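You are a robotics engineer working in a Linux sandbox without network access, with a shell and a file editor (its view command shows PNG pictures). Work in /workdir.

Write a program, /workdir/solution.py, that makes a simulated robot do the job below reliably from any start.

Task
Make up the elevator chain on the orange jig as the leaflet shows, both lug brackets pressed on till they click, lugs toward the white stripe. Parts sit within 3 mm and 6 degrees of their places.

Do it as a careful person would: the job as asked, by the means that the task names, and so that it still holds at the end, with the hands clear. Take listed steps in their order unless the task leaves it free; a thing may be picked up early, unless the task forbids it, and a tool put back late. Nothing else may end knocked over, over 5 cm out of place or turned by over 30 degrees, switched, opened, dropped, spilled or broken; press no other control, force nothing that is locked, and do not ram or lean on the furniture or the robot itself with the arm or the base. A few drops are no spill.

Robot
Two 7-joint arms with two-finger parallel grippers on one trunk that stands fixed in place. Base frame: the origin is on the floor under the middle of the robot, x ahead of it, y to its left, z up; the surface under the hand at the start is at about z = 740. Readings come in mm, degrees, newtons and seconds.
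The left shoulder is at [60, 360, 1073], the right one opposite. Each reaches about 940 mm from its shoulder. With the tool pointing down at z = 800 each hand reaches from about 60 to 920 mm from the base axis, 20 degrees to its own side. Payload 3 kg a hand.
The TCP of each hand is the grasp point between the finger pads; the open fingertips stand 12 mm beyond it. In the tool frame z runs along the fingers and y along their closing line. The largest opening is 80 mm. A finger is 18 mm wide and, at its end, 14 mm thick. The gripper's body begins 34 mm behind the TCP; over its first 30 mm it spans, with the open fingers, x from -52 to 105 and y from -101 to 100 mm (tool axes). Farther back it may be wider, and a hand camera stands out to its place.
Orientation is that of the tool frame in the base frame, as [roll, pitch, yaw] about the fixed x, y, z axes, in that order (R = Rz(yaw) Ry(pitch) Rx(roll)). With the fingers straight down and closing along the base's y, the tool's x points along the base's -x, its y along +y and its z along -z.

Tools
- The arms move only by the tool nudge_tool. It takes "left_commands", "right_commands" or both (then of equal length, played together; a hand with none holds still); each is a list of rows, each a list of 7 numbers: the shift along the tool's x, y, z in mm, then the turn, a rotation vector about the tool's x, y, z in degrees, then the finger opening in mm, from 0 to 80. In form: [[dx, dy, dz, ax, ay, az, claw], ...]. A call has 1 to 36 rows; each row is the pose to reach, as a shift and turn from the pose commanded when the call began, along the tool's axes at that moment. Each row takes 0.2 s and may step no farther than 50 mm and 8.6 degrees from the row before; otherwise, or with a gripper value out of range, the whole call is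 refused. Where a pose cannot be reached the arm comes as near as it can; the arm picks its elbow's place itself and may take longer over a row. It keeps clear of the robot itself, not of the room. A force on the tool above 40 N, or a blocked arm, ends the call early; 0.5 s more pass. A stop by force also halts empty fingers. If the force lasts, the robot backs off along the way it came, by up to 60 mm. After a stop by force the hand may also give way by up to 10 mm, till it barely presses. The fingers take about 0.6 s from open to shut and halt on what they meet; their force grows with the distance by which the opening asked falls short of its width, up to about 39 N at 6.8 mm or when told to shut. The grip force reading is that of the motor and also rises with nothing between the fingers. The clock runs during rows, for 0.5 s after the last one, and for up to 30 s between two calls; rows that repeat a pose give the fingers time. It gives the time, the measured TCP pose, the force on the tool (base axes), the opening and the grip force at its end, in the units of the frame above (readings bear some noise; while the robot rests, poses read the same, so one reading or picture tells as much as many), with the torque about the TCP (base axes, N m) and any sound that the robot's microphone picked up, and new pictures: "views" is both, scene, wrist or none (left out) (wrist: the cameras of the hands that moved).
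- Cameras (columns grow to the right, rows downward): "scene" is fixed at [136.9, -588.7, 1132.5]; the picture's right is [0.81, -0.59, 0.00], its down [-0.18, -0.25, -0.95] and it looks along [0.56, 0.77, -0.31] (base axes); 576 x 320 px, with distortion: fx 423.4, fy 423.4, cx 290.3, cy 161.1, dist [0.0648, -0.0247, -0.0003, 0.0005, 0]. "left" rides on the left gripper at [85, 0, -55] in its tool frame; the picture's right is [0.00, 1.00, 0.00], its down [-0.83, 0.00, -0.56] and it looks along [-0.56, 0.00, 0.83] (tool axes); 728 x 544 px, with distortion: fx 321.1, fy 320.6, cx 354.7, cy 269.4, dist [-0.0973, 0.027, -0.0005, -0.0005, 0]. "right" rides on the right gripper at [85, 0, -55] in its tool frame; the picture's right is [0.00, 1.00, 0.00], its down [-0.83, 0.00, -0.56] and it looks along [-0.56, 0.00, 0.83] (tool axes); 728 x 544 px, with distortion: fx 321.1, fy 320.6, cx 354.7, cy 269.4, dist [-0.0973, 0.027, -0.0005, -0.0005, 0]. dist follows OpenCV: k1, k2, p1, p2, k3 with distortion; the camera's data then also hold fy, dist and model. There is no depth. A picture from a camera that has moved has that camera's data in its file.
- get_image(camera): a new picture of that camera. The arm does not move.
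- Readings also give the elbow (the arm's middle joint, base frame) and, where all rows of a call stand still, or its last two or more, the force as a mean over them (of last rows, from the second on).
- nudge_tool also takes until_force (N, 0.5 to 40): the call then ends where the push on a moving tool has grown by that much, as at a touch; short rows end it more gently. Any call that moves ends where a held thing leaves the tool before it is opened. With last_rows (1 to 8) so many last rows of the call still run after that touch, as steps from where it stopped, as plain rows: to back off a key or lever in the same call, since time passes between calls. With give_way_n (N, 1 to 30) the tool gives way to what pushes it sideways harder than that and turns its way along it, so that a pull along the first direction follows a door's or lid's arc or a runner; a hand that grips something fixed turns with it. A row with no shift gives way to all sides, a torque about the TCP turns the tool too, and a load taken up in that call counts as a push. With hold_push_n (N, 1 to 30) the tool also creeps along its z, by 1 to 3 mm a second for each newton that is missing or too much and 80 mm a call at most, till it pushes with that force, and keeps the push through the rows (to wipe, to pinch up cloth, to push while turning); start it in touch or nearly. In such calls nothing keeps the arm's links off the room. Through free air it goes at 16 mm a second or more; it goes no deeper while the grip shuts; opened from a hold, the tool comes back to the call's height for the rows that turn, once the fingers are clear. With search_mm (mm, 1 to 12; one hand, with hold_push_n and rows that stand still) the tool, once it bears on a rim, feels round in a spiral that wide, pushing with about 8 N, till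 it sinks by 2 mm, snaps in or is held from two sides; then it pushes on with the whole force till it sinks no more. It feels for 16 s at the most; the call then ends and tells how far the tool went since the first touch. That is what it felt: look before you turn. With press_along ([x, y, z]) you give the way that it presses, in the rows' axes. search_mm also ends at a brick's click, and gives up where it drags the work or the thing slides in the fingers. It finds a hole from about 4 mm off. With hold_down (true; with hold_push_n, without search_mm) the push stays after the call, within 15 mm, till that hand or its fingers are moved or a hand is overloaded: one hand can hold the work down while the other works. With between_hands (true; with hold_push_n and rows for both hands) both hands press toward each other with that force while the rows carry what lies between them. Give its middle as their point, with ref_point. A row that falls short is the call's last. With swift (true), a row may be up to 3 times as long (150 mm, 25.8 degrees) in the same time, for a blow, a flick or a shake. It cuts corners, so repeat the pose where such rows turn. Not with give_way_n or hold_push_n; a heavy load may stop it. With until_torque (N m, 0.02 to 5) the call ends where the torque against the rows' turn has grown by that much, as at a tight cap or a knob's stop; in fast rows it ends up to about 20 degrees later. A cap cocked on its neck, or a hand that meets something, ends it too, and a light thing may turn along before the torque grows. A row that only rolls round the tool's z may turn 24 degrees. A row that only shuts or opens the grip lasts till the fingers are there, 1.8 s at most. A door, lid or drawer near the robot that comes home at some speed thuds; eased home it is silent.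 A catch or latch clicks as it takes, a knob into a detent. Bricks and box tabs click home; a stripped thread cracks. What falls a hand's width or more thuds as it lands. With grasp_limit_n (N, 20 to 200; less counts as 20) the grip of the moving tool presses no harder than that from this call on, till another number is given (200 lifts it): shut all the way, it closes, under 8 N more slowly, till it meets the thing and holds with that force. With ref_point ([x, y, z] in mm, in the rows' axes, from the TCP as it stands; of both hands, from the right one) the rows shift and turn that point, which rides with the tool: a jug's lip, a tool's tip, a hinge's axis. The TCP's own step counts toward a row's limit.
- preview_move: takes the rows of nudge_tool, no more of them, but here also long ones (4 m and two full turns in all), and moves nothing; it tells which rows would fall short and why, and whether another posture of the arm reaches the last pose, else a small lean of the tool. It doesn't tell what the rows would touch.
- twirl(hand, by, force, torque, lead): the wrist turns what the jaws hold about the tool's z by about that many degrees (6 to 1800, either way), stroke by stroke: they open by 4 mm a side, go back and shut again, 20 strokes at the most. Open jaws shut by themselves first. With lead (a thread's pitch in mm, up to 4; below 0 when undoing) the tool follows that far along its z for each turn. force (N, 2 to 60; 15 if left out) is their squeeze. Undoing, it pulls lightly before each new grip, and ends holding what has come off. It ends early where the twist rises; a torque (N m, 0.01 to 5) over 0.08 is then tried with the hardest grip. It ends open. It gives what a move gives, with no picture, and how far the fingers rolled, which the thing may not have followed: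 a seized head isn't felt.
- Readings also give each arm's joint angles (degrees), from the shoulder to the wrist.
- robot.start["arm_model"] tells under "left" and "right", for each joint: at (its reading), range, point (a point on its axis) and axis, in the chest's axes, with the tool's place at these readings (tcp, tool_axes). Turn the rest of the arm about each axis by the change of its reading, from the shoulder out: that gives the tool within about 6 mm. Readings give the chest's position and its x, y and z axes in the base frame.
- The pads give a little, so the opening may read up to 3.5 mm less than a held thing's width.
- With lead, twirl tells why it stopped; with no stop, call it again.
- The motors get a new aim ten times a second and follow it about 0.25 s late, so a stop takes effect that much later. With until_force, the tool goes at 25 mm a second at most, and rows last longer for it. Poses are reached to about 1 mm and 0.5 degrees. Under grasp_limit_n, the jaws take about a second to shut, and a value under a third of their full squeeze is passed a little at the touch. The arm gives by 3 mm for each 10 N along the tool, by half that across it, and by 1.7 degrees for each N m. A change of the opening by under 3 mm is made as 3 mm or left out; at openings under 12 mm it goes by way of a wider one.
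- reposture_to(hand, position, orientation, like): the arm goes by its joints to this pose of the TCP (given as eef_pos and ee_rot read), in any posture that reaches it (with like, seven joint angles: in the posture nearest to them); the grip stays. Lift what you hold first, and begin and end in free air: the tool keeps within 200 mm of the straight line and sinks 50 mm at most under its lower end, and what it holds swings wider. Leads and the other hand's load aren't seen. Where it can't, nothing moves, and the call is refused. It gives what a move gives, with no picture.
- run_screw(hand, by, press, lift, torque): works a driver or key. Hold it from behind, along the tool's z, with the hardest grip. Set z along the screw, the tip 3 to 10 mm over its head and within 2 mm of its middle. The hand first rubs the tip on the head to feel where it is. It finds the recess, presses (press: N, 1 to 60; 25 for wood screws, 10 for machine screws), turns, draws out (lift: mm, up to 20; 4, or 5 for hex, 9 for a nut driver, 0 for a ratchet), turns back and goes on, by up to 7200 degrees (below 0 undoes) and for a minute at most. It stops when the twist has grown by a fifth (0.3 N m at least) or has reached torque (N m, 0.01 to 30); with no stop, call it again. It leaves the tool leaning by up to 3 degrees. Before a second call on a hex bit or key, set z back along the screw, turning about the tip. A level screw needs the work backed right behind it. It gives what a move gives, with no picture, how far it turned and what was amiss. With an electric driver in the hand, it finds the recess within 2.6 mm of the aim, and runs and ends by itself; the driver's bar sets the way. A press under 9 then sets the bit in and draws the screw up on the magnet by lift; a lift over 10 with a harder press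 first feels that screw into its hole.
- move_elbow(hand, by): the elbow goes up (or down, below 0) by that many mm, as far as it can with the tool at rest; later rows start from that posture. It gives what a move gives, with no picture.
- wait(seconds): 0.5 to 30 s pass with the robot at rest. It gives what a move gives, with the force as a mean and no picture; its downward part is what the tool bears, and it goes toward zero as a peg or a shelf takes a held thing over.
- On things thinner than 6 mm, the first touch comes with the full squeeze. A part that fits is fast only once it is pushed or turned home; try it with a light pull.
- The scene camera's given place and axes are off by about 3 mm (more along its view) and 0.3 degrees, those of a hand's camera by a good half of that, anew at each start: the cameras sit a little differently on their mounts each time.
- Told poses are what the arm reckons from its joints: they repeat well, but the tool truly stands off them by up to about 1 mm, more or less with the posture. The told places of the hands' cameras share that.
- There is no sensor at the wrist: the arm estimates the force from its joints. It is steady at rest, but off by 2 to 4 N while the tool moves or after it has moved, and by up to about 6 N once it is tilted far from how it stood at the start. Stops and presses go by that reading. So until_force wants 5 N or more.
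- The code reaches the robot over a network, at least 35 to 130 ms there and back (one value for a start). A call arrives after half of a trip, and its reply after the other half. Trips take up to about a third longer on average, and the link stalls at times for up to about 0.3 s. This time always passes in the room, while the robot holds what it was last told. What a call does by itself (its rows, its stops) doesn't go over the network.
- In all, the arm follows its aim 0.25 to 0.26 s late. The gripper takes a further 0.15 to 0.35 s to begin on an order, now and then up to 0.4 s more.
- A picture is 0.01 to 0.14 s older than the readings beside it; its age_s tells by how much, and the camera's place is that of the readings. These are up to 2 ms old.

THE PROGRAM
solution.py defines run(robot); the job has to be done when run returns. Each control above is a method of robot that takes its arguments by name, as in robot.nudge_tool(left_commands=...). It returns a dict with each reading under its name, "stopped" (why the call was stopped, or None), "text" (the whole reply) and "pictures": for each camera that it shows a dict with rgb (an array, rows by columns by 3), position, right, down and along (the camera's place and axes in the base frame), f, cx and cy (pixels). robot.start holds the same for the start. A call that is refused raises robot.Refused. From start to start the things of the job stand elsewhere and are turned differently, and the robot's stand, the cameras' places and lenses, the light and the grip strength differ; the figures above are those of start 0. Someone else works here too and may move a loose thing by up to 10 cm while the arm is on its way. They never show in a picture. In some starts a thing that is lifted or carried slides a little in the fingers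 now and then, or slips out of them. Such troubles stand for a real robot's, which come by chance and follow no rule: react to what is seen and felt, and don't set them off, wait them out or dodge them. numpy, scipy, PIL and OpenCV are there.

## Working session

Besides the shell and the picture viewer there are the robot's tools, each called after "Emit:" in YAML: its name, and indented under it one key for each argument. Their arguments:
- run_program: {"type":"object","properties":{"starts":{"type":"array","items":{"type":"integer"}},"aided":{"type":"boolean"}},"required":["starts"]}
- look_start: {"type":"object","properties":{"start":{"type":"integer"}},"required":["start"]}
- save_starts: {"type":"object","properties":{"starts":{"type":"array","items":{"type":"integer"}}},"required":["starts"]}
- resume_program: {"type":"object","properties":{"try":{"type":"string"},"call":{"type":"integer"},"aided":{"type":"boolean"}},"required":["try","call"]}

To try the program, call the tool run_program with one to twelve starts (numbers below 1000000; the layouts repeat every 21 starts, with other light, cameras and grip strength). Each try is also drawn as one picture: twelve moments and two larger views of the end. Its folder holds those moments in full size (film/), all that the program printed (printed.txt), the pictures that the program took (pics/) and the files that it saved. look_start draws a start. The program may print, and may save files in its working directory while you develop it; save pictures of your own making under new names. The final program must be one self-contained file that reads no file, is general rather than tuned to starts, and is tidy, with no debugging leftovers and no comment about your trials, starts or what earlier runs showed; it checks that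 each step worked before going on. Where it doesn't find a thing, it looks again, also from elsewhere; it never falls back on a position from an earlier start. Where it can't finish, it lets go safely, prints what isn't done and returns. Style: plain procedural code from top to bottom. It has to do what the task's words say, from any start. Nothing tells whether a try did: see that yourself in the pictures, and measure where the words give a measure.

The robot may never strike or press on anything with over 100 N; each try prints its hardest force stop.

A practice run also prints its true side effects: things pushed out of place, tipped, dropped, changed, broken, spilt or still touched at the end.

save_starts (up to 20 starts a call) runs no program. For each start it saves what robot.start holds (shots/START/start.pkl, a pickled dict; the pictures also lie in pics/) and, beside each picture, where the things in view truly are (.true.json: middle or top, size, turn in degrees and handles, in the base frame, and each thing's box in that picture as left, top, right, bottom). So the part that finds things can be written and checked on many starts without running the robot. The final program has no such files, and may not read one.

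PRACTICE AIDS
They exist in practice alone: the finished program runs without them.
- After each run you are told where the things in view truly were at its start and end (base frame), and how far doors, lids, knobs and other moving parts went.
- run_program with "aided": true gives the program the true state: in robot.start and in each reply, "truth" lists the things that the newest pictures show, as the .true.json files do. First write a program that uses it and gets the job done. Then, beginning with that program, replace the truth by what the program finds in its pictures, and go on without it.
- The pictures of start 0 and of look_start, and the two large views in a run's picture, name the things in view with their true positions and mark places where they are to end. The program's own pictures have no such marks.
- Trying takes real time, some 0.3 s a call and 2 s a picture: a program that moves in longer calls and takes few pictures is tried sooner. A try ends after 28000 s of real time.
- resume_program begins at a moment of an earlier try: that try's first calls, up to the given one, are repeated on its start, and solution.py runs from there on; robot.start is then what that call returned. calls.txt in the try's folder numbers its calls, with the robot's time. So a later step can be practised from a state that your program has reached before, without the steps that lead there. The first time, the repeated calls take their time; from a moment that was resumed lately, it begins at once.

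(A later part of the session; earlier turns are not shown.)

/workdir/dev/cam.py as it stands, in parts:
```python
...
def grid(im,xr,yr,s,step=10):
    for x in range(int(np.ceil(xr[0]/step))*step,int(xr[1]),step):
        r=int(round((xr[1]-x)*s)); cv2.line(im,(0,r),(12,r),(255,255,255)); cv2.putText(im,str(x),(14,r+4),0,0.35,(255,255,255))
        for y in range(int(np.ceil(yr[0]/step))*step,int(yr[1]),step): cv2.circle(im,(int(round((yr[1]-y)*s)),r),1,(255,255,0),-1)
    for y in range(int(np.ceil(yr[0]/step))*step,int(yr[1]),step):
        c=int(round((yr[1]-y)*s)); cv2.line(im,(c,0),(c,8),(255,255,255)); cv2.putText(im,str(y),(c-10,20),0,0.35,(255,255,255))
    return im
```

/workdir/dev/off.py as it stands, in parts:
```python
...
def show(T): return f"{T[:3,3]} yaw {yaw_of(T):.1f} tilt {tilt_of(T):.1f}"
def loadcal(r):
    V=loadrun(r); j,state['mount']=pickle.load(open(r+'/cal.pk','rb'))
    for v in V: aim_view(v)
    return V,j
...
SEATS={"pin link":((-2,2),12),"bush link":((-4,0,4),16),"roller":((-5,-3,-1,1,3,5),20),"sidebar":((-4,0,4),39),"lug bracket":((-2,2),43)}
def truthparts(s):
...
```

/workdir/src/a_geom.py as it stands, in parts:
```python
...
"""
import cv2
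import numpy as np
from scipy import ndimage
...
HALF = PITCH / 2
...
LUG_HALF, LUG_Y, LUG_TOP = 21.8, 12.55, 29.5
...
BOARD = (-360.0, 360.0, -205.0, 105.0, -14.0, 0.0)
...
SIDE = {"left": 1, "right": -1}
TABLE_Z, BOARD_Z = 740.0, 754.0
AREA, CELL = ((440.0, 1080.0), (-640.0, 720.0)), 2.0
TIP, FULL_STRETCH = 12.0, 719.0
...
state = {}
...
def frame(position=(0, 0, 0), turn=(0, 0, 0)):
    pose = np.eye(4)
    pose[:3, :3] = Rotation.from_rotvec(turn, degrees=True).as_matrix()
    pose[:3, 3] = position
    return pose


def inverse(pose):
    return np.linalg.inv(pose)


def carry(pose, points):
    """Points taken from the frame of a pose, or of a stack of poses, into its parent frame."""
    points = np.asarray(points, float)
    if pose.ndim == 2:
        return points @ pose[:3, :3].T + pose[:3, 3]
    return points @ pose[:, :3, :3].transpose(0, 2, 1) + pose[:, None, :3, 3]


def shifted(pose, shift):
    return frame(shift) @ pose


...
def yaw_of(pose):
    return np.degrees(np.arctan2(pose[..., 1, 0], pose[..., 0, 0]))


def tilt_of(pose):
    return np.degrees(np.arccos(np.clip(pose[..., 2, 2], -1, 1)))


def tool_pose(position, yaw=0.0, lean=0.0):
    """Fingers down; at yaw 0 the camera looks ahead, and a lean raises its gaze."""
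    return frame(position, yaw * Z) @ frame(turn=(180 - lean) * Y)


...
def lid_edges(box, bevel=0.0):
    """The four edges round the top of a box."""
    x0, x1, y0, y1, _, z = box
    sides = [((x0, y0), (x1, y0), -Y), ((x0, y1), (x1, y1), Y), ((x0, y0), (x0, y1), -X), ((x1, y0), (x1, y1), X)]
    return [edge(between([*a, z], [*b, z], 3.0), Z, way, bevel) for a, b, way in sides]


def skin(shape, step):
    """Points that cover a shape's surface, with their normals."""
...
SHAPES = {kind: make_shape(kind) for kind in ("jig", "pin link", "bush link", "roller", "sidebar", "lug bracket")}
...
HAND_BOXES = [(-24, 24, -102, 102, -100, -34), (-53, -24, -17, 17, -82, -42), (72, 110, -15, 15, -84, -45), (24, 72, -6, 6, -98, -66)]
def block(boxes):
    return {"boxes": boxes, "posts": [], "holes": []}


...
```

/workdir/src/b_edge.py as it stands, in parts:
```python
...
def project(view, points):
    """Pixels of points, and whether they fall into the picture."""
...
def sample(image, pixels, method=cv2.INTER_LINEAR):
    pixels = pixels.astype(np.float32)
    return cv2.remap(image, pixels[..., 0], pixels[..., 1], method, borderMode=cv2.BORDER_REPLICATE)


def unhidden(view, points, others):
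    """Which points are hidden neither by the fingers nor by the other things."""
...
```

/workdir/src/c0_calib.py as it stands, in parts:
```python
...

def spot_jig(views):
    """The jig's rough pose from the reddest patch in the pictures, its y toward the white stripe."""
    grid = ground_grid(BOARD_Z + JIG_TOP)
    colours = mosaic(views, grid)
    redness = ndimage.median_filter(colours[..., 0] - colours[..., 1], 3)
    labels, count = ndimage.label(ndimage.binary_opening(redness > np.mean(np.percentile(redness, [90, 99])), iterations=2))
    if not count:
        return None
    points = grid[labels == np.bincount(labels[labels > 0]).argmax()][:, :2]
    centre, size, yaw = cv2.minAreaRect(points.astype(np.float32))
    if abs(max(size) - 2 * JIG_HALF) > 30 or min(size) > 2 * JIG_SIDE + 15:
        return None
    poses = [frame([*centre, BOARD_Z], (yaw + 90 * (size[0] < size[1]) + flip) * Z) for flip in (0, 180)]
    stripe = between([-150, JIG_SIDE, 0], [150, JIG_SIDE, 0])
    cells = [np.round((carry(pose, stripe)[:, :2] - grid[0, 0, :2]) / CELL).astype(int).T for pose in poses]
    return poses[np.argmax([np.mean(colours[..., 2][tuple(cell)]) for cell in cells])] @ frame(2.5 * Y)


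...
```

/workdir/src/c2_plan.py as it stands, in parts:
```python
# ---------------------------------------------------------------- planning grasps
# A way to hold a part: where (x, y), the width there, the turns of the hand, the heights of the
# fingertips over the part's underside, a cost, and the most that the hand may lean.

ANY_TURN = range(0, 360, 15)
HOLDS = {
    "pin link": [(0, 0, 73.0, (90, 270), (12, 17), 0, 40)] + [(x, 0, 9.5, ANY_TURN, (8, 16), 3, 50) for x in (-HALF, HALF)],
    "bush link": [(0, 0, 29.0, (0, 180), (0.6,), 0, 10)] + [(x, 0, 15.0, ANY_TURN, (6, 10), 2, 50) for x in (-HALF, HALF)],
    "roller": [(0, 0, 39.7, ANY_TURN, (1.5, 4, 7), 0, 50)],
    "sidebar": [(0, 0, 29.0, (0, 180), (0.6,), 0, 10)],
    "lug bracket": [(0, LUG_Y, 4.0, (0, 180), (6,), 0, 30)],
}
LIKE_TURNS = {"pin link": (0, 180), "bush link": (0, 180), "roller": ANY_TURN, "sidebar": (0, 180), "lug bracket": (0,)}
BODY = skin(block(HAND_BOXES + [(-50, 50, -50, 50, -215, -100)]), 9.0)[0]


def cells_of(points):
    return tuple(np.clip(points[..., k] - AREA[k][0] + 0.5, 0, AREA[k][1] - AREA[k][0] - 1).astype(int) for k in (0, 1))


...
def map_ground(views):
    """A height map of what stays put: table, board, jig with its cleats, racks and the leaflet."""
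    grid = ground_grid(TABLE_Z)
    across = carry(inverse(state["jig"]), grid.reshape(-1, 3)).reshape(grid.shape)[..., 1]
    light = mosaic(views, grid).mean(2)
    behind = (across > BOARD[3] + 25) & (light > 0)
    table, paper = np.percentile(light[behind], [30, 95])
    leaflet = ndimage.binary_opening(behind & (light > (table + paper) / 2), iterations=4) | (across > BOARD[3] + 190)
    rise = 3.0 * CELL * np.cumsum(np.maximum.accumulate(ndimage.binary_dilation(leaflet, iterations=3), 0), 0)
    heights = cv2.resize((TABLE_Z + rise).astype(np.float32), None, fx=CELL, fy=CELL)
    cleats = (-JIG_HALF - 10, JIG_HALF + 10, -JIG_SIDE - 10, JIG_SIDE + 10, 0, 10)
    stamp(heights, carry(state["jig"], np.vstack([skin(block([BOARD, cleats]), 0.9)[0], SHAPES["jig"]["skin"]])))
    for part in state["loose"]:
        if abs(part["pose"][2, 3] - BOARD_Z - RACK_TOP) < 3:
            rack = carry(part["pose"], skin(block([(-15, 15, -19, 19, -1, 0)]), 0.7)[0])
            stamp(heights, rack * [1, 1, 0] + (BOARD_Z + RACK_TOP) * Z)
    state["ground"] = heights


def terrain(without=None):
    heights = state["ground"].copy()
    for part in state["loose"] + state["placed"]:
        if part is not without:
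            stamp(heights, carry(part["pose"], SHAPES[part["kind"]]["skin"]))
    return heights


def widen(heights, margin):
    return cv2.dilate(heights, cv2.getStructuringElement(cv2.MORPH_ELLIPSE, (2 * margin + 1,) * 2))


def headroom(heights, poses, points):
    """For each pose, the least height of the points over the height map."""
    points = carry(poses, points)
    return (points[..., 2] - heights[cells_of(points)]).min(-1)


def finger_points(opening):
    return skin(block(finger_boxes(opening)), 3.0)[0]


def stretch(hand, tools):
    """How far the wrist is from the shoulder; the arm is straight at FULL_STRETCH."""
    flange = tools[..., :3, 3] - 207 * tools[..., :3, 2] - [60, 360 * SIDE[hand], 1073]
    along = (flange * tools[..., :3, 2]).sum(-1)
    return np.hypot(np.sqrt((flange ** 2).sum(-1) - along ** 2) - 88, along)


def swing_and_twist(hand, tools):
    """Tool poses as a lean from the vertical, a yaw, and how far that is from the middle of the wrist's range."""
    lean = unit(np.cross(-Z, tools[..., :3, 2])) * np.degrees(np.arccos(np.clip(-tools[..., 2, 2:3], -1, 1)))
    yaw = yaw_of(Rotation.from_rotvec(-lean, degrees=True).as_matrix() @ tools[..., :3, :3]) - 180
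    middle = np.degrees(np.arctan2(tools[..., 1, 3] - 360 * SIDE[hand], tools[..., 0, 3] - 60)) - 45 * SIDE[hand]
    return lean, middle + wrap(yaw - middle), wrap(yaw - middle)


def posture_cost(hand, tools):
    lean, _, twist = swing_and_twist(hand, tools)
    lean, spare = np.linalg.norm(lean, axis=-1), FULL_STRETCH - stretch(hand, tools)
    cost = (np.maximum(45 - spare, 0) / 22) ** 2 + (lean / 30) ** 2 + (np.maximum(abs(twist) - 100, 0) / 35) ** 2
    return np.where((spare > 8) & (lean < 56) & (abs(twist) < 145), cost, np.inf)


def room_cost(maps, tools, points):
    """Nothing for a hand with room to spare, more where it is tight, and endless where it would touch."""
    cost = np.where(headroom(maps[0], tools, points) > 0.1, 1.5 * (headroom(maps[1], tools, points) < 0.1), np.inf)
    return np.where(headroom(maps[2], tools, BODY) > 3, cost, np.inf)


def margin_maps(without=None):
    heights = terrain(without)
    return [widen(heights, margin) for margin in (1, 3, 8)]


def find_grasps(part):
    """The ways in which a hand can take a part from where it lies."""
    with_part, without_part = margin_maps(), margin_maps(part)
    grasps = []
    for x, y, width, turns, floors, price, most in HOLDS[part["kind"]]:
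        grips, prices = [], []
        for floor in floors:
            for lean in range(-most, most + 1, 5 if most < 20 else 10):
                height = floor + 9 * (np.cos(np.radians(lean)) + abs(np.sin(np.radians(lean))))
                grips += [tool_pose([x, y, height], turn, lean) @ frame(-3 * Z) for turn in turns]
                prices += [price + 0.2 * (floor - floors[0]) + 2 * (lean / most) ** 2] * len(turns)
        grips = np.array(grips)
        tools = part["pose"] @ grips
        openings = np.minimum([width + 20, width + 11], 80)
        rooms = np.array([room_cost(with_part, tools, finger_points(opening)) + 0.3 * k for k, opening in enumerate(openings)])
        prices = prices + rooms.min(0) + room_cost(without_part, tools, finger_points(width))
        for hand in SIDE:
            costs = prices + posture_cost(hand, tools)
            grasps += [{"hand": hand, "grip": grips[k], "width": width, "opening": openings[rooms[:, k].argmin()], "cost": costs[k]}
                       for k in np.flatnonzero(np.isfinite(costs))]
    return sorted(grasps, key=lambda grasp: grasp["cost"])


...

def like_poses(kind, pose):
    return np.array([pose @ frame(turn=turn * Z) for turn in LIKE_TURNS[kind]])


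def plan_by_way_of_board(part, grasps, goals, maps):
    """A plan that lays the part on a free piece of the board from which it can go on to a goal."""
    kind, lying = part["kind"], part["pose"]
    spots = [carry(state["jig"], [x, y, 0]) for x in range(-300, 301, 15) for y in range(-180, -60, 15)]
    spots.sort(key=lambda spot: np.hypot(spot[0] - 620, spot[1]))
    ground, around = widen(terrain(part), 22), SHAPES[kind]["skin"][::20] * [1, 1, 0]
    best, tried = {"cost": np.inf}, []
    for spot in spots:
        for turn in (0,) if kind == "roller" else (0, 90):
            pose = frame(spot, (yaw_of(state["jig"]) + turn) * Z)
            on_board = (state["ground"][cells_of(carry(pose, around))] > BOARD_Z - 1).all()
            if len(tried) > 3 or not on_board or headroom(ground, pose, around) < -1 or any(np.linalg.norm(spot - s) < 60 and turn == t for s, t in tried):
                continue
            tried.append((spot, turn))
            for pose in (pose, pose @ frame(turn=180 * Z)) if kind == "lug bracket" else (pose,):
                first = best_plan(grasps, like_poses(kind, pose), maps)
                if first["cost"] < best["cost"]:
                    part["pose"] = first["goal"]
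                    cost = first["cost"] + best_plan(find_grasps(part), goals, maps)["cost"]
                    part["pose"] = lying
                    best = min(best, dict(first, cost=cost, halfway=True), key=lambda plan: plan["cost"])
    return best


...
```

View /workdir/pics/sheet.png

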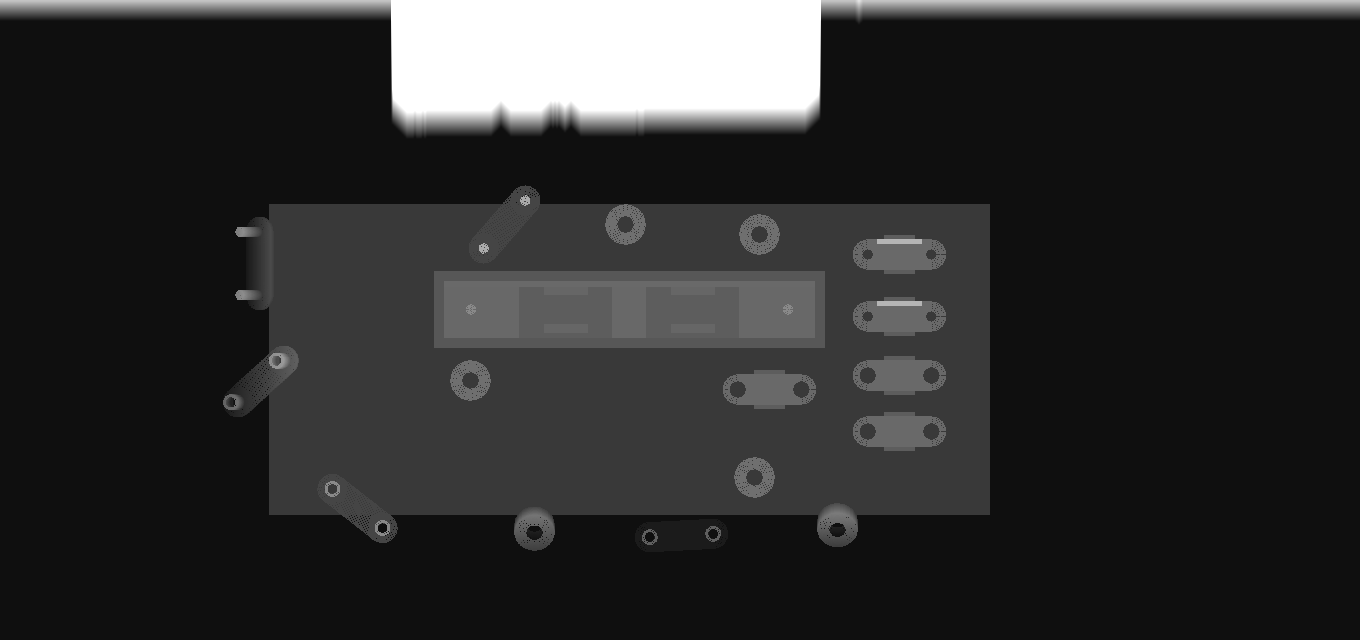

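```bash
cd /workdir; cat > dev/t_dbg.py <<'E'
exec(open('/workdir/dev/off.py').read())
for k in ('roller',): HOLDS[k]=[h[:-1]+(70,) for h in HOLDS[k]]
for k in ('bush link','pin link'): HOLDS[k]=HOLDS[k][:1]+[h[:-1]+(70,) for h in HOLDS[k][1:]]
ims=[]
for s,xy in [(0,(845,-40)),(1,(876,31)),(3,(842,40)),(7,(860,-7)),(9,(825,-330)),(11,(880,120)),(13,(863,-14)),(14,(862,-27)),(15,(881,107)),(18,(858,-40))]:
    r=f'runs/007_start{s}'
    state['loose']=truthparts(s); state['placed']=[]
    if os.path.exists(r):
        V,_=loadcal(r); map_ground([v for v in V if v['tool'][2,3]>900]); ims.append(((terrain()-735)*3).clip(0,255).astype(np.uint8)[::-2,::-2])
    else:
        _m=mosaic; mosaic=lambda v,g:np.where(g[...,:1]>945,5.,4.)*np.ones(3); map_ground([]); mosaic=_m
    p=min(state['loose'],key=lambda p:np.linalg.norm(p['pose'][:2,3]-xy))
    G=find_grasps(p); print(s,p['kind'],show(p['pose']),len(G))
    for g in G[:3]:
        T=p['pose']@g['grip']; print('    ',g['hand'],g['width'],round(g['cost'],1),'rel lean',round(180-tilt_of(g['grip'])),swing_and_twist(g['hand'],T),stretch(g['hand'],T))
cv2.imwrite('pics/sheet.png',np.vstack([np.hstack(ims[i:i+2]) for i in (0,2,4)]))
E
python3 dev/t_dbg.py | sed 's/np.float64//g; s/array//g' | cut -c1-170
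```

```text
0 roller [845. -40. 754.] yaw 95.0 tilt 0.0 25
     right 39.7 2.6 rel lean 30 (([ -5.21, -29.54,   0.  ]), (169.9999999854767), (102.76799064236536)) 698.1310853536245
     right 39.7 2.9 rel lean 20 (([  6.84, -18.79,   0.  ]), (19.99999998547662), (-47.18057582169638)) 706.9859135124066
     right 39.7 3.0 rel lean 30 (([ -5.21, -29.54,   0.  ]), (169.9999999854767), (102.76799064236536)) 697.5800990887479
1 bush link [876.5   31.   753.19] yaw -112.4 tilt 28.1 1
     left 15.0 10.6 rel lean 70 (([-25.31, -37.59,   0.  ]), (-197.67933215993577), (-128.9982950965279)) 710.8179485949211
3 roller [842.  40. 754.] yaw 77.0 tilt 0.0 40
     left 39.7 2.0 rel lean 30 (([  1.05, -29.98,   0.  ]), (-178.0000002704411), (-110.70341906509489)) 690.5744548193509
     left 39.7 2.2 rel lean 30 (([ -6.75, -29.23,   0.  ]), (-193.0000002704411), (-125.72888396138012)) 685.3562431238931
     left 39.7 2.5 rel lean 30 (([  1.05, -29.98,   0.  ]), (-178.0000002704411), (-110.70341906509489)) 690.0001255291093
7 roller [860.  -7. 754.] yaw -45.0 tilt 0.0 5
     right 39.7 5.5 rel lean 40 (([ 10.35, -38.64,   0.  ]), (194.99999999999997), (126.17113665214782)) 700.3750299688369
     right 39.7 5.6 rel lean 40 (([  0., -40.,   0.]), (180.0), (111.13941794931566)) 705.085983964357
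     right 39.7 6.3 rel lean 40 (([ 20.  , -34.64,   0.  ]), (210.0), (141.20418545597198)) 700.0519159585548
9 lug bracket [ 825. -330.  766.] yaw -90.0 tilt 0.0 0
11 roller [880.   120.   750.72] yaw 10.7 tilt 33.2 14
     left 39.7 4.7 rel lean 70 (([ -6.04, -36.62,   0.  ]), (-183.932438890607), (-122.7374782335736)) 693.3463757033775
     left 39.7 5.0 rel lean 60 (([ -5.39, -26.64,   0.  ]), (-184.24220754426238), (-123.0617098063714)) 706.980581583488
     left 39.7 5.3 rel lean 70 (([ -6.04, -36.62,   0.  ]), (-183.932438890607), (-122.7628587777365)) 694.0154432915085
13 roller [863. -14. 754.] yaw 166.0 tilt 0.0 4
     right 39.7 5.6 rel lean 40 (([  0.7 , -39.99,   0.  ]), (180.9999996742407), (112.6414857868931)) 704.3082297270844
     right 39.7 5.6 rel lean 40 (([ 11.03, -38.45,   0.  ]), (195.99999967424066), (127.67343969552076)) 700.128960623425
     right 39.7 6.4 rel lean 40 (([ 20.6 , -34.29,   0.  ]), (210.99999967424066), (142.7064988277844)) 700.1756723880089
14 roller [862. -27. 754.] yaw -157.0 tilt 0.0 9
     right 39.7 4.3 rel lean 30 (([  4.18, -29.71,   0.  ]), (187.99999954604255), (120.42628641095081)) 709.41519029812
     right 39.7 4.7 rel lean 30 (([ 11.72, -27.62,   0.  ]), (202.99999954604255), (135.45197035190006)) 707.2589766000176
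     right 39.7 4.7 rel lean 30 (([  4.18, -29.71,   0.  ]), (187.99999954604255), (120.42628641095081)) 708.839701569568
15 roller [881.   107.   750.29] yaw -18.6 tilt 31.7 9
     left 39.7 5.1 rel lean 70 (([ -1.01, -38.33,   0.  ]), (-180.66866491769227), (-118.64186216171345)) 698.223275611139
     left 39.7 5.7 rel lean 70 (([ -1.01, -38.33,   0.  ]), (-180.66866491769227), (-118.66731393026497)) 698.8281792320583
     left 39.7 5.9 rel lean 70 (([-16.12, -36.68,   0.  ]), (-190.73702458557563), (-128.7835718474118)) 695.7476512726338
18 roller [858. -40. 754.] yaw 113.0 tilt 0.0 8
     right 39.7 3.2 rel lean 30 (([  4.18, -29.71,   0.  ]), (187.9999995460425), (121.12511952261497)) 700.8350904963187
     right 39.7 3.7 rel lean 30 (([  4.18, -29.71,   0.  ]), (187.9999995460425), (121.12511952261497)) 700.2516756904066
     right 39.7 3.7 rel lean 30 (([ 11.72, -27.62,   0.  ]), (202.9999995460425), (136.1510986112496)) 698.9022009484496
```

View /workdir/pics/sheet.png

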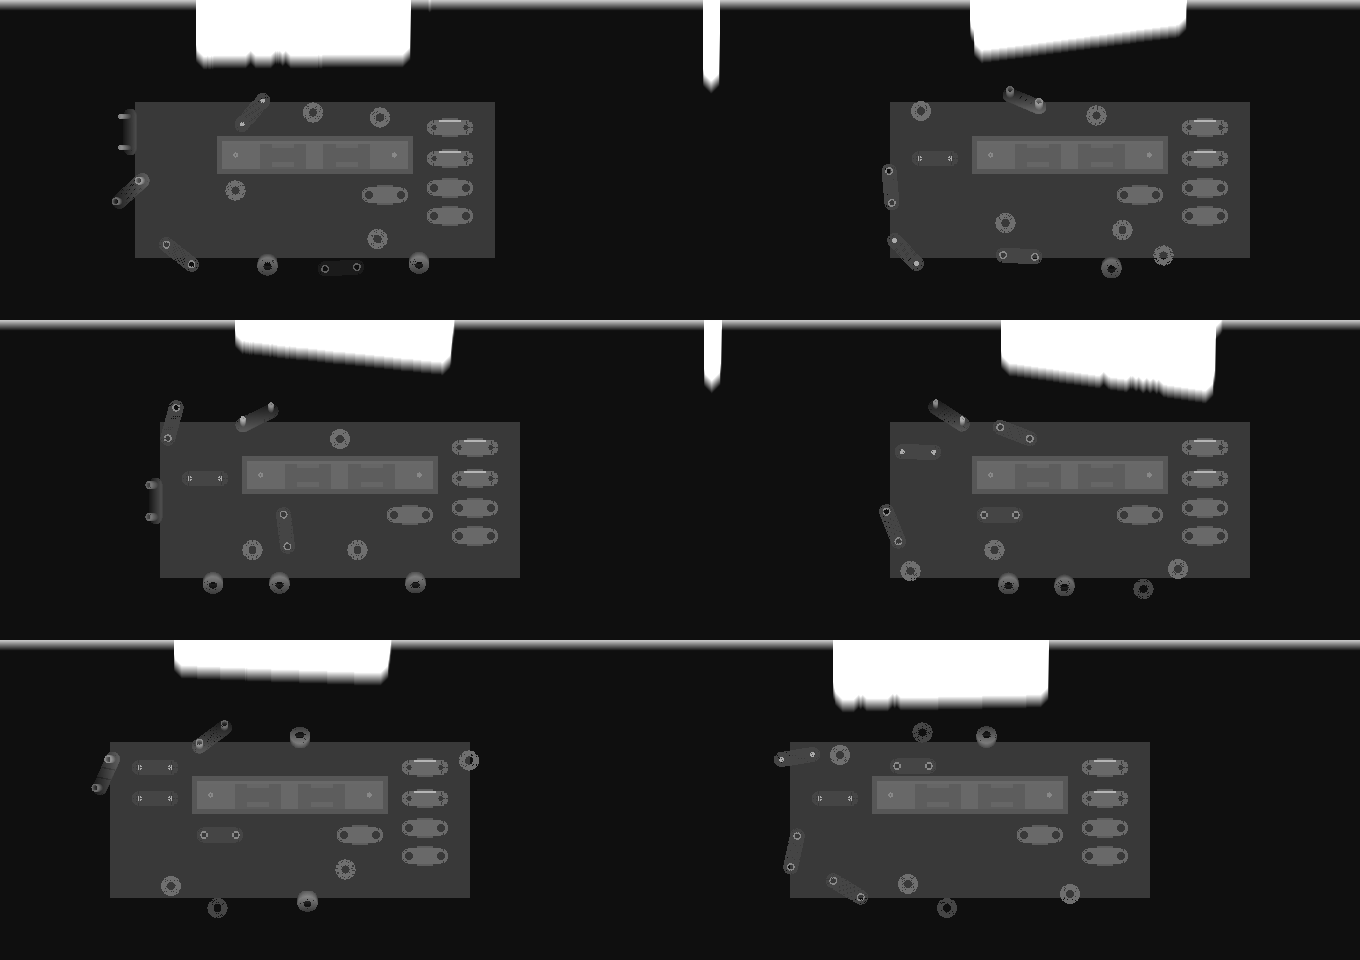

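```bash
cd /workdir; cat > dev/t_leaf.py <<'E'
exec(open('/workdir/dev/off.py').read())
from scipy.optimize import minimize
for s,yc in [(0,115),(6,250),(15,250),(9,-80)]:
    V,j=loadcal(f'runs/007_start{s}'); far=[v for v in V if v['tool'][2,3]>900]
    u,w=np.meshgrid(np.arange(-180,180,2.),np.arange(25,110,2.))
    def cost(p):
        x0,lean,yaw=p; P=carry(frame([x0,yc,740],yaw*Z),np.stack([w*np.sin(np.radians(lean)),u,w*np.cos(np.radians(lean))],-1).reshape(-1,3)).reshape(*u.shape,3)
        A=[];M=[]
        for v in far:
            px,ins=project(v,P); ins&=unhidden(v,P.reshape(-1,3),()).reshape(ins.shape); a=sample(v['image'],px)[...,2]; a=ndimage.gaussian_filter(a,1)-ndimage.gaussian_filter(a,4); A.append(a*ndimage.binary_erosion(ins,iterations=5))
        return -sum((A[i]*A[k]).sum() for i in range(9) for k in range(i))
    best=min(((cost((x,l,y)),x,l,y) for x in range(935,1000,6) for l in (12,20,28,36) for y in ((0,) if s!=9 else (-9,-7,-5))))
    r=minimize(cost,best[1:],method='Nelder-Mead',options=dict(maxfev=120,initial_simplex=np.array(best[1:])+np.vstack([np.zeros(3),np.diag([3,3,1.])]))); print(s,best,r.x,r.fun,flush=True)
E
python3 dev/t_leaf.py
```

```text
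0 (np.float32(-6902.2456), 935, 36, 0) [940.36  30.72   1.69] -7218.54150390625
6 (np.float32(-4425.263), 935, 36, 0) [926.39  45.06  -0.88] -4583.8876953125
15 (np.float32(-4487.9263), 935, 36, 0) [928.52  37.73   0.68] -4800.39990234375
9 (np.float32(-5651.401), 941, 36, -7) [942.38  33.69  -7.78] -5824.7060546875
```

```bash
cd /workdir; cat > dev/t_leaf.py <<'E'
exec(open('/workdir/dev/off.py').read())
from scipy.optimize import least_squares
V,j=loadcal('runs/007_start0'); v=V[0]
def hit(px,axis,val):
    f=lambda q:np.insert(q,axis,val)
    r=least_squares(lambda q:project(v,f(q))[0]-[727-px[0],543-px[1]],np.delete([950,325,745.],axis)); return f(r.x)
a=hit((165,160),2,740); print(a); b=hit((0,66),1,a[1]); print(b, np.degrees(np.arctan2(b[0]-a[0],b[2]-a[2])))
E
python3 dev/t_leaf.py
```

```text
[946.57 319.86 740.  ]
[1009.4   319.86  852.13] 29.26399696481977
```

```bash
cd /workdir; python3 - <<'E'
s=open('src/c2_plan.py').read()
a=s.index('# A way to hold'); b=s.index('def cells_of')
s=s[:a]+'''# A way to hold a part: where (x, y), the width there, the turns of the hand, the heights of the
# fingertips over the part's underside, a cost, and the most that the hand may lean.

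ANY_TURN = range(0, 360, 10)
HOLDS = {
    "pin link": [(0, 0, 73.0, (90, 270), (12, 17), 0, 60)] + [(x, 0, 9.5, ANY_TURN, (7, 16), 3, 75) for x in (-HALF, HALF)],
    "bush link": [(0, 0, 29.0, (0, 180), (0.6,), 0, 10)] + [(x, 0, 15.0, ANY_TURN, (5.5, 10), 2, 75) for x in (-HALF, HALF)],
    "roller": [(0, 0, 39.7, ANY_TURN, (1.5, 5), 0, 75)],
    "sidebar": [(0, 0, 29.0, (0, 180), (0.6,), 0, 10)],
    "lug bracket": [(0, LUG_Y, 4.0, (0, 180), (6,), 0, 30), (0, LUG_Y, 44.0, (90, 270), (10,), 3, 40)],
}
LIKE_TURNS = {"pin link": (0, 180), "bush link": (0, 180), "roller": range(0, 360, 15), "sidebar": (0, 180), "lug bracket": (0,)}
BODY = np.vstack([row[:, :3] for box in HAND_BOXES + [(-50, 50, -50, 50, -215, -100)] for z in box[4:] for row in lid_edges((*box[:5], z))])[::3]
BODY = np.vstack([BODY, [[x, y, -34] for x in (-12, 0, 12) for y in range(-100, 101, 10)]])


'''+s[b:]
s=s.replace('''    leaflet = ndimage.binary_opening(behind & (light > (table + paper) / 2), iterations=4) | (across > BOARD[3] + 190)
    rise = 3.0 * CELL * np.cumsum(np.maximum.accumulate(ndimage.binary_dilation(leaflet, iterations=3), 0), 0)
''','''    leaflet = largest_patch(ndimage.binary_opening(behind & (light > (table + paper) / 2), iterations=3)) | (across > BOARD[3] + 190)
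    rise = 2.0 * CELL * np.cumsum(np.maximum.accumulate(ndimage.binary_dilation(leaflet, iterations=2), 0), 0)
''')
a=s.index('def posture_cost'); b=s.index('def like_poses')
s=s[:a]+'''def posture_cost(hand, tools):
    lean, _, twist = swing_and_twist(hand, tools)
    lean, spare = np.linalg.norm(lean, axis=-1), FULL_STRETCH - stretch(hand, tools)
    cost = (np.maximum(45 - spare, 0) / 22) ** 2 + (np.maximum(14 - spare, 0) / 5) ** 2 + (lean / 30) ** 2
    return np.where((spare > 3) & (lean < 60) & (abs(twist) < 148), cost + (np.maximum(abs(twist) - 110, 0) / 30) ** 2, np.inf)


def room_cost(maps, tools, points):
    """Nothing for a hand with room to spare, more where it is tight, and endless where it would touch."""
    cost = np.full(len(tools), np.inf)
    clear = headroom(maps[2], tools, BODY) > 2.5
    clear[clear] = headroom(maps[0], tools[clear], points) > 0.1
    cost[clear] = 1.5 * (headroom(maps[1], tools[clear], points) < 0.1)
    return cost


def margin_maps(without=None, extra=()):
    heights = terrain(without, extra)
    return [widen(heights, margin) for margin in (1, 3, 6)]


@cache
def grips_of(hold):
    """Tool poses in the part's frame for one way to hold it, with their leans and costs."""
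    x, y, _, turns, floors, price, most = hold
    rows = []
    for floor in floors:
        for lean in range(-most, most + 1, 5):
            height = floor + 9 * (np.cos(np.radians(lean)) + abs(np.sin(np.radians(lean))))
            for depth in (3, 7) if abs(lean) > 25 else (3,):
                grip = tool_pose([0, 0, height - (depth - 3) * np.cos(np.radians(lean))], 0, lean) @ frame(-depth * Z)
                grip = shifted(grip, (depth - 3) * np.cos(np.radians(lean)) * Z)
                cost = price + 0.2 * (floor - floors[0]) + 2 * (lean / min(most, 45)) ** 2 + 0.4 * (depth - 3)
                rows += [(frame([x, y, 0], turn * Z) @ grip, lean, cost) for turn in turns]
    return [np.array(column) for column in zip(*rows)]


def find_grasps(part, extra=()):
    """The ways in which a hand can take a part from where it lies, the cheapest first."""
    with_part, without_part = margin_maps(None, extra), margin_maps(part, extra)
    grasps = []
    for hold in HOLDS[part["kind"]]:
        width, (grips, leans, prices) = hold[2], grips_of(hold)
        openings = np.minimum([width + 20, width + 11], 80)
        for hand in SIDE:
            costs = prices + posture_cost(hand, part["pose"] @ grips)
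            ways = np.flatnonzero(np.isfinite(costs))
            tools = part["pose"] @ grips[ways]
            rooms = np.array([room_cost(with_part, tools, finger_points(opening)) + 0.3 * k for k, opening in enumerate(openings)])
            costs = costs[ways] + rooms.min(0) + room_cost(without_part, tools, finger_points(width))
            grasps += [{"hand": hand, "grip": grips[k], "lean": leans[k], "width": width, "opening": opening, "cost": cost}
                       for k, opening, cost in zip(ways, openings[rooms.argmin(0)], costs) if cost < np.inf]
    return sorted(grasps, key=lambda grasp: grasp["cost"])


def release_opening(grasp):
    return min(grasp["width"] + 10, 80)


def best_plan(kind, grasps, goals, maps, most):
    """The cheapest of the grasps with which the part can be set down at one of the goals, with its pose there.
    Where the hand would lean more than the most, the part is set down askew and falls level."""
    best = {"cost": np.inf}
    for grasp in grasps:
        if grasp["cost"] > best["cost"]:
            break
        excess = grasp["lean"] - np.clip(grasp["lean"], -most, most)
        askew = grasp["grip"] @ frame(turn=excess * Y) @ inverse(grasp["grip"])
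        askew[2, 3] -= carry(askew, SHAPES[kind]["skin"][::9])[:, 2].min()
        if excess and most < 40:
            continue
        tools = goals @ askew @ grasp["grip"]
        costs = grasp["cost"] + 0.3 * askew[2, 3] + posture_cost(grasp["hand"], tools)
        ways = np.flatnonzero(costs < best["cost"])
        if len(ways):
            costs = costs[ways] + room_cost(maps, tools[ways], finger_points(release_opening(grasp)))
            if costs.min() < best["cost"]:
                goal = goals[ways[costs.argmin()]]
                best = dict(grasp, cost=costs.min(), goal=goal, release=goal @ askew)
    return best


'''+s[b:]
s=s.replace("grip = tool_pose([0, 0, height - (depth - 3) * np.cos(np.radians(lean))], 0, lean) @ frame(-depth * Z)\n                grip = shifted(grip, (depth - 3) * np.cos(np.radians(lean)) * Z)","grip = tool_pose([0, 0, height - (depth - 3) * np.cos(np.radians(lean))], 0, lean) @ frame(-depth * Z)")
s=s.replace('def terrain(without=None):','def terrain(without=None, extra=()):').replace('for part in state["loose"] + state["placed"]:\n        if part is not without','for part in [*state["loose"], *state["placed"], *extra]:\n        if part is not without')
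s=s.replace('def finger_points','@cache\ndef finger_points')
a=s.index('def plan_by_way_of_board')
s=s[:a]+'''def free_spots(part):
    """Level poses on free pieces of the board, those handiest for both arms first."""
    spots = [carry(state["jig"], [x, y, 0]) for x in range(-300, 301, 10) for y in range(-180, -60, 10)]
    spots.sort(key=lambda spot: np.hypot(spot[0] - 620, spot[1]))
    around = SHAPES[part["kind"]]["skin"][::20] * [1, 1, 0]
    heights, board = terrain(part), cv2.erode(state["ground"], np.ones((25, 25)))
    poses = []
    for margin in (32, 22, 12):
        wide = widen(heights, margin)
        for spot in spots:
            for turn in (0,) if part["kind"] == "roller" else (0, 90):
                pose = frame(spot, (yaw_of(state["jig"]) + turn) * Z)
                cells = cells_of(carry(pose, around))
                fresh = all(np.linalg.norm(pose[:3] @ [40, 0, 0, 1] - other[:3] @ [40, 0, 0, 1]) > 50 for other in poses)
                if wide[cells].max() < BOARD_Z + 1 and board[cells].min() > BOARD_Z - 1 and fresh:
                    poses.append(pose)
        if len(poses) > 3:
            break
    return poses[:5]


def plan_to_board(part, seat, extra=()):
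    """A plan that lays the part on a free piece of the board from which it can go on to its seat."""
    kind, lying = part["kind"], part["pose"]
    grasps, maps, later_maps = find_grasps(part), margin_maps(part), margin_maps(part, extra)
    best = {"cost": np.inf}
    for spot in free_spots(part):
        for pose in (spot, spot @ frame(turn=180 * Z)) if kind == "lug bracket" else (spot,):
            first = best_plan(kind, grasps, like_poses(kind, pose), maps, 45)
            if first["cost"] < best["cost"]:
                part["pose"] = first["goal"]
                onward = best_plan(kind, find_grasps(part, extra), like_poses(kind, seat), later_maps, 35)
                part["pose"] = lying
                best = min(best, dict(first, cost=first["cost"] + onward["cost"], seated=False), key=lambda plan: plan["cost"])
    return best


def plan_for(part, seat):
    """How to bring a part to its seat, straight or by way of the board."""
    plan = dict(best_plan(part["kind"], find_grasps(part), like_poses(part["kind"], seat), margin_maps(part), 35), seated=True)
    if plan["cost"] > 5:
        detour = plan_to_board(part, seat)
        if detour["cost"] + 3 < plan["cost"]:
            return detour
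    return plan


def shut_in(part, chain):
    """Whether the growing chain would keep the hands from a part."""
    if carry(inverse(state["jig"]), part["pose"][:3, 3])[1] < 0:
        return False
    now, later = (min([grasp["cost"] for grasp in find_grasps(part, extra)], default=np.inf) for extra in ((), chain))
    return later > now + 2


'''
open('src/c2_plan.py','w').write(s)
s=open('src/c0_calib.py').read()
s=s.replace('''    labels, count = ndimage.label(ndimage.binary_opening(redness > np.mean(np.percentile(redness, [90, 99])), iterations=2))
    if not count:
        return None
    points = grid[labels == np.bincount(labels[labels > 0]).argmax()][:, :2]
    centre, size, yaw = cv2.minAreaRect(points.astype(np.float32))
''','''    patch = largest_patch(ndimage.binary_opening(redness > np.mean(np.percentile(redness, [90, 99])), iterations=2))
    centre, size, yaw = cv2.minAreaRect(grid[patch][:, :2].astype(np.float32))
''').replace('def spot_jig','''def largest_patch(mask):
    labels = ndimage.label(mask)[0]
    return mask & (labels == np.bincount(labels[mask], minlength=1).argmax())


def spot_jig''')
open('src/c0_calib.py','w').write(s)
s=open('src/a_geom.py').read()
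s=s.replace('import cv2\n','from functools import cache\n\nimport cv2\n')
open('src/a_geom.py','w').write(s)
E
cat > dev/t_plan.py <<'E'
exec(open('/workdir/dev/off.py').read())
def tx(pl): return f" {pl['hand'][0].upper()}{pl['width']:.0f}/{abs(pl['lean'])}:{pl['cost']:.0f}"
for s in map(int,sys.argv[1:]):
    t0=time.time(); r=f'runs/007_start{s}'
    state['loose']=truthparts(s); state['placed']=[]
    if os.path.exists(r):
        j=state['jig']; V,_=loadcal(r); map_ground([v for v in V if v['tool'][2,3]>900])
    else:
        _m=mosaic; mosaic=lambda v,g:np.where(g[...,:1]>945,5.,4.)*np.ones(3); map_ground([]); mosaic=_m
    out=[]; jobs=[]
    for k,(xs,z) in SEATS.items():
        parts=sorted([p for p in state['loose'] if p['kind']==k],key=lambda p:-p['pose'][1,3])
        jobs+=[(p,state['jig']@frame([x*HALF,0,z])) for p,x in zip(parts,xs)]
    for i,(p,seat) in enumerate(jobs):
        chain=[dict(kind=q['kind'],pose=t) for q,t in jobs[:i]]
        if shut_in(p,chain):
            pl=plan_to_board(p,seat,chain)
            if pl['cost']==np.inf: out.append(f"EARLYFAIL {p['kind']} {show(p['pose'])}"); continue
            out.append('early '+p['kind'][:3]+tx(pl)); p['pose']=pl['goal']
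    for p,seat in jobs:
            txt=p['kind'][:3]; mx=0
            for _ in range(2):
                pl=plan_for(p,seat); mx=max(mx,pl['cost'] if pl['seated'] else 9)
                if pl['cost']==np.inf: txt+=f" FAIL({show(p['pose'])} {len(find_grasps(p))})"; break
                txt+=tx(pl); p['pose']=pl['goal']
                if pl['seated']: break
            p['pose']=seat
            if mx>3: out.append(txt)
    print(s,f'{time.time()-t0:.0f}s',' | '.join(out),flush=True)
E
export OMP_NUM_THREADS=1 OPENBLAS_NUM_THREADS=1; (python3 dev/t_plan.py 0 1 2 3 4 5 6 7 8 9 > /tmp/a.txt 2>&1 &  python3 dev/t_plan.py 10 11 12 13 14 15 16 17 18 19 > /tmp/b.txt 2>&1; wait); cat /tmp/a.txt /tmp/b.txt
```

```text
0 39s rol R40/25:3 | sid R29/0:0 L29/0:0 | lug R4/15:3 L4/0:0 | lug R4/20:4
1 57s pin L73/0:0 R73/0:0 | bus L15/70:19 R29/0:0 | sid R29/0:0 L29/0:0 | lug R4/15:3
2 27s bus L15/20:3 | sid R29/0:1 L29/0:1 | lug R4/5:2 L4/0:0
3 35s pin L10/35:8 | bus L15/10:3 | rol L40/20:4 | sid R29/0:1 L29/0:1 | lug R4/5:2 L4/0:0
4 42s pin L10/30:7 | bus L15/10:3 | bus L15/20:8 | sid R29/0:0 L29/0:0 | lug R4/15:3 L4/0:0 | lug R4/20:4
5 19s rol L40/30:4 | sid L29/10:5 | lug R44/15:4 L4/0:0 | lug R4/0:0 L4/5:0
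6 23s pin L73/25:4 | pin L10/15:4 | sid L29/10:5 | lug R44/15:4 L4/0:0 | lug R4/0:0 L4/5:0
7 31s bus L15/20:4 | rol R40/35:7 | sid R29/0:1 L29/0:1 | lug R4/5:2 L4/0:0
8 30s pin L10/5:3 | pin L10/20:5 | bus L15/15:4 | bus R15/20:4 | rol L40/30:5 | sid L29/10:5 | lug R4/5:2 L4/10:1
9 45s pin L10/35:8 R73/0:0 | bus L15/25:6 R29/0:0 | sid R29/0:0 L29/0:0 | lug R4/15:3
10 61s pin L10/10:3 | pin L73/35:7 | bus L15/30:7 | sid L29/10:5 | lug R4/5:2 L4/10:1
11 51s bus L15/35:5 | rol L40/60:11 L40/0:0 | sid L29/10:5 | lug R44/15:4 L4/0:0 | lug R4/0:0 L4/5:0
12 36s pin L10/45:10 R73/10:0 | rol R40/30:5 | sid R29/0:1 L29/0:1 | lug R4/5:2 L4/0:0
13 31s bus L15/15:4 | rol R40/35:7 | sid R29/0:1 L29/0:1 | lug R4/5:2 L4/0:0
14 34s pin L10/5:3 | rol R40/35:6 | sid L29/10:5 | lug R4/5:2 L4/10:1
15 34s rol L40/25:3 | rol L40/65:12 L40/5:0 | sid L29/10:5 | lug R44/15:4 L4/0:0 | lug R4/0:0 L4/5:0
16 21s bus R15/20:4 | sid R29/0:0 L29/0:0 | lug R4/15:3
17 21s pin L10/15:4 | bus L15/20:4 | sid R29/0:1 L29/0:1 | lug R4/5:2 L4/0:0
18 30s pin L10/20:5 R73/0:0 | rol R40/30:5 | sid R29/0:0 L29/0:0 | lug R4/15:3
19 24s pin L10/15:4 | sid R29/0:1 L29/0:1 | lug R4/5:2 L4/0:0
```

```bash
cd /workdir; python3 - <<'E'
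s=open('src/c2_plan.py').read()
a=s.index('BODY = np.vstack([row'); b=s.index('def cells_of')
s=s[:a]+'''BODY = np.vstack([skin(block(HAND_BOXES), 12.0)[0], skin(block([(-50, 50, -50, 50, -215, -100)]), 40.0)[0]])


'''+s[b:]
open('src/c2_plan.py','w').write(s)
E
export OMP_NUM_THREADS=1 OPENBLAS_NUM_THREADS=1; (python3 dev/t_plan.py 0 1 3 7 8  > /tmp/a.txt 2>&1 &  python3 dev/t_plan.py 11 13 14 15 18 > /tmp/b.txt 2>&1; wait); cat /tmp/a.txt /tmp/b.txt
```

```text
0 30s rol R40/25:4 | sid R29/0:0 L29/0:0 | lug R4/15:3 L4/0:0 | lug R4/20:4
1 59s pin L73/0:0 R73/0:0 | bus L15/70:19 R29/0:0 | sid R29/0:0 L29/0:0 | lug R4/15:3
3 52s early rol L40/25:3 | pin L10/35:8 | bus L15/10:3 | sid R29/0:1 L29/0:1 | lug R4/5:2 L4/0:0
7 37s bus L15/20:4 | rol R40/35:7 | sid R29/0:1 L29/0:1 | lug R4/5:2 L4/0:0
8 53s pin L10/5:3 | pin L10/15:7 | bus L15/15:4 | bus R15/20:4 | rol L40/30:5 | sid L29/10:5 | lug R4/5:2 L4/10:1
11 49s bus L15/35:5 | rol L40/60:11 L40/0:0 | sid L29/10:5 | lug R44/15:4 L4/0:0 | lug R4/0:0 L4/5:0
13 42s early rol R40/35:7 | bus L15/15:4 | sid R29/0:1 L29/0:1 | lug R4/5:2 L4/0:0
14 47s pin L10/5:3 | rol R40/30:6 | sid L29/10:5 | lug R4/5:2 L4/10:1
15 41s rol L40/25:3 | rol L40/65:12 L40/5:0 | sid L29/10:5 | lug R44/15:4 L4/0:0 | lug R4/0:0 L4/5:0
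18 38s pin L10/25:5 R73/0:0 | rol R40/30:5 | sid R29/0:0 L29/0:0 | lug R4/15:3
```

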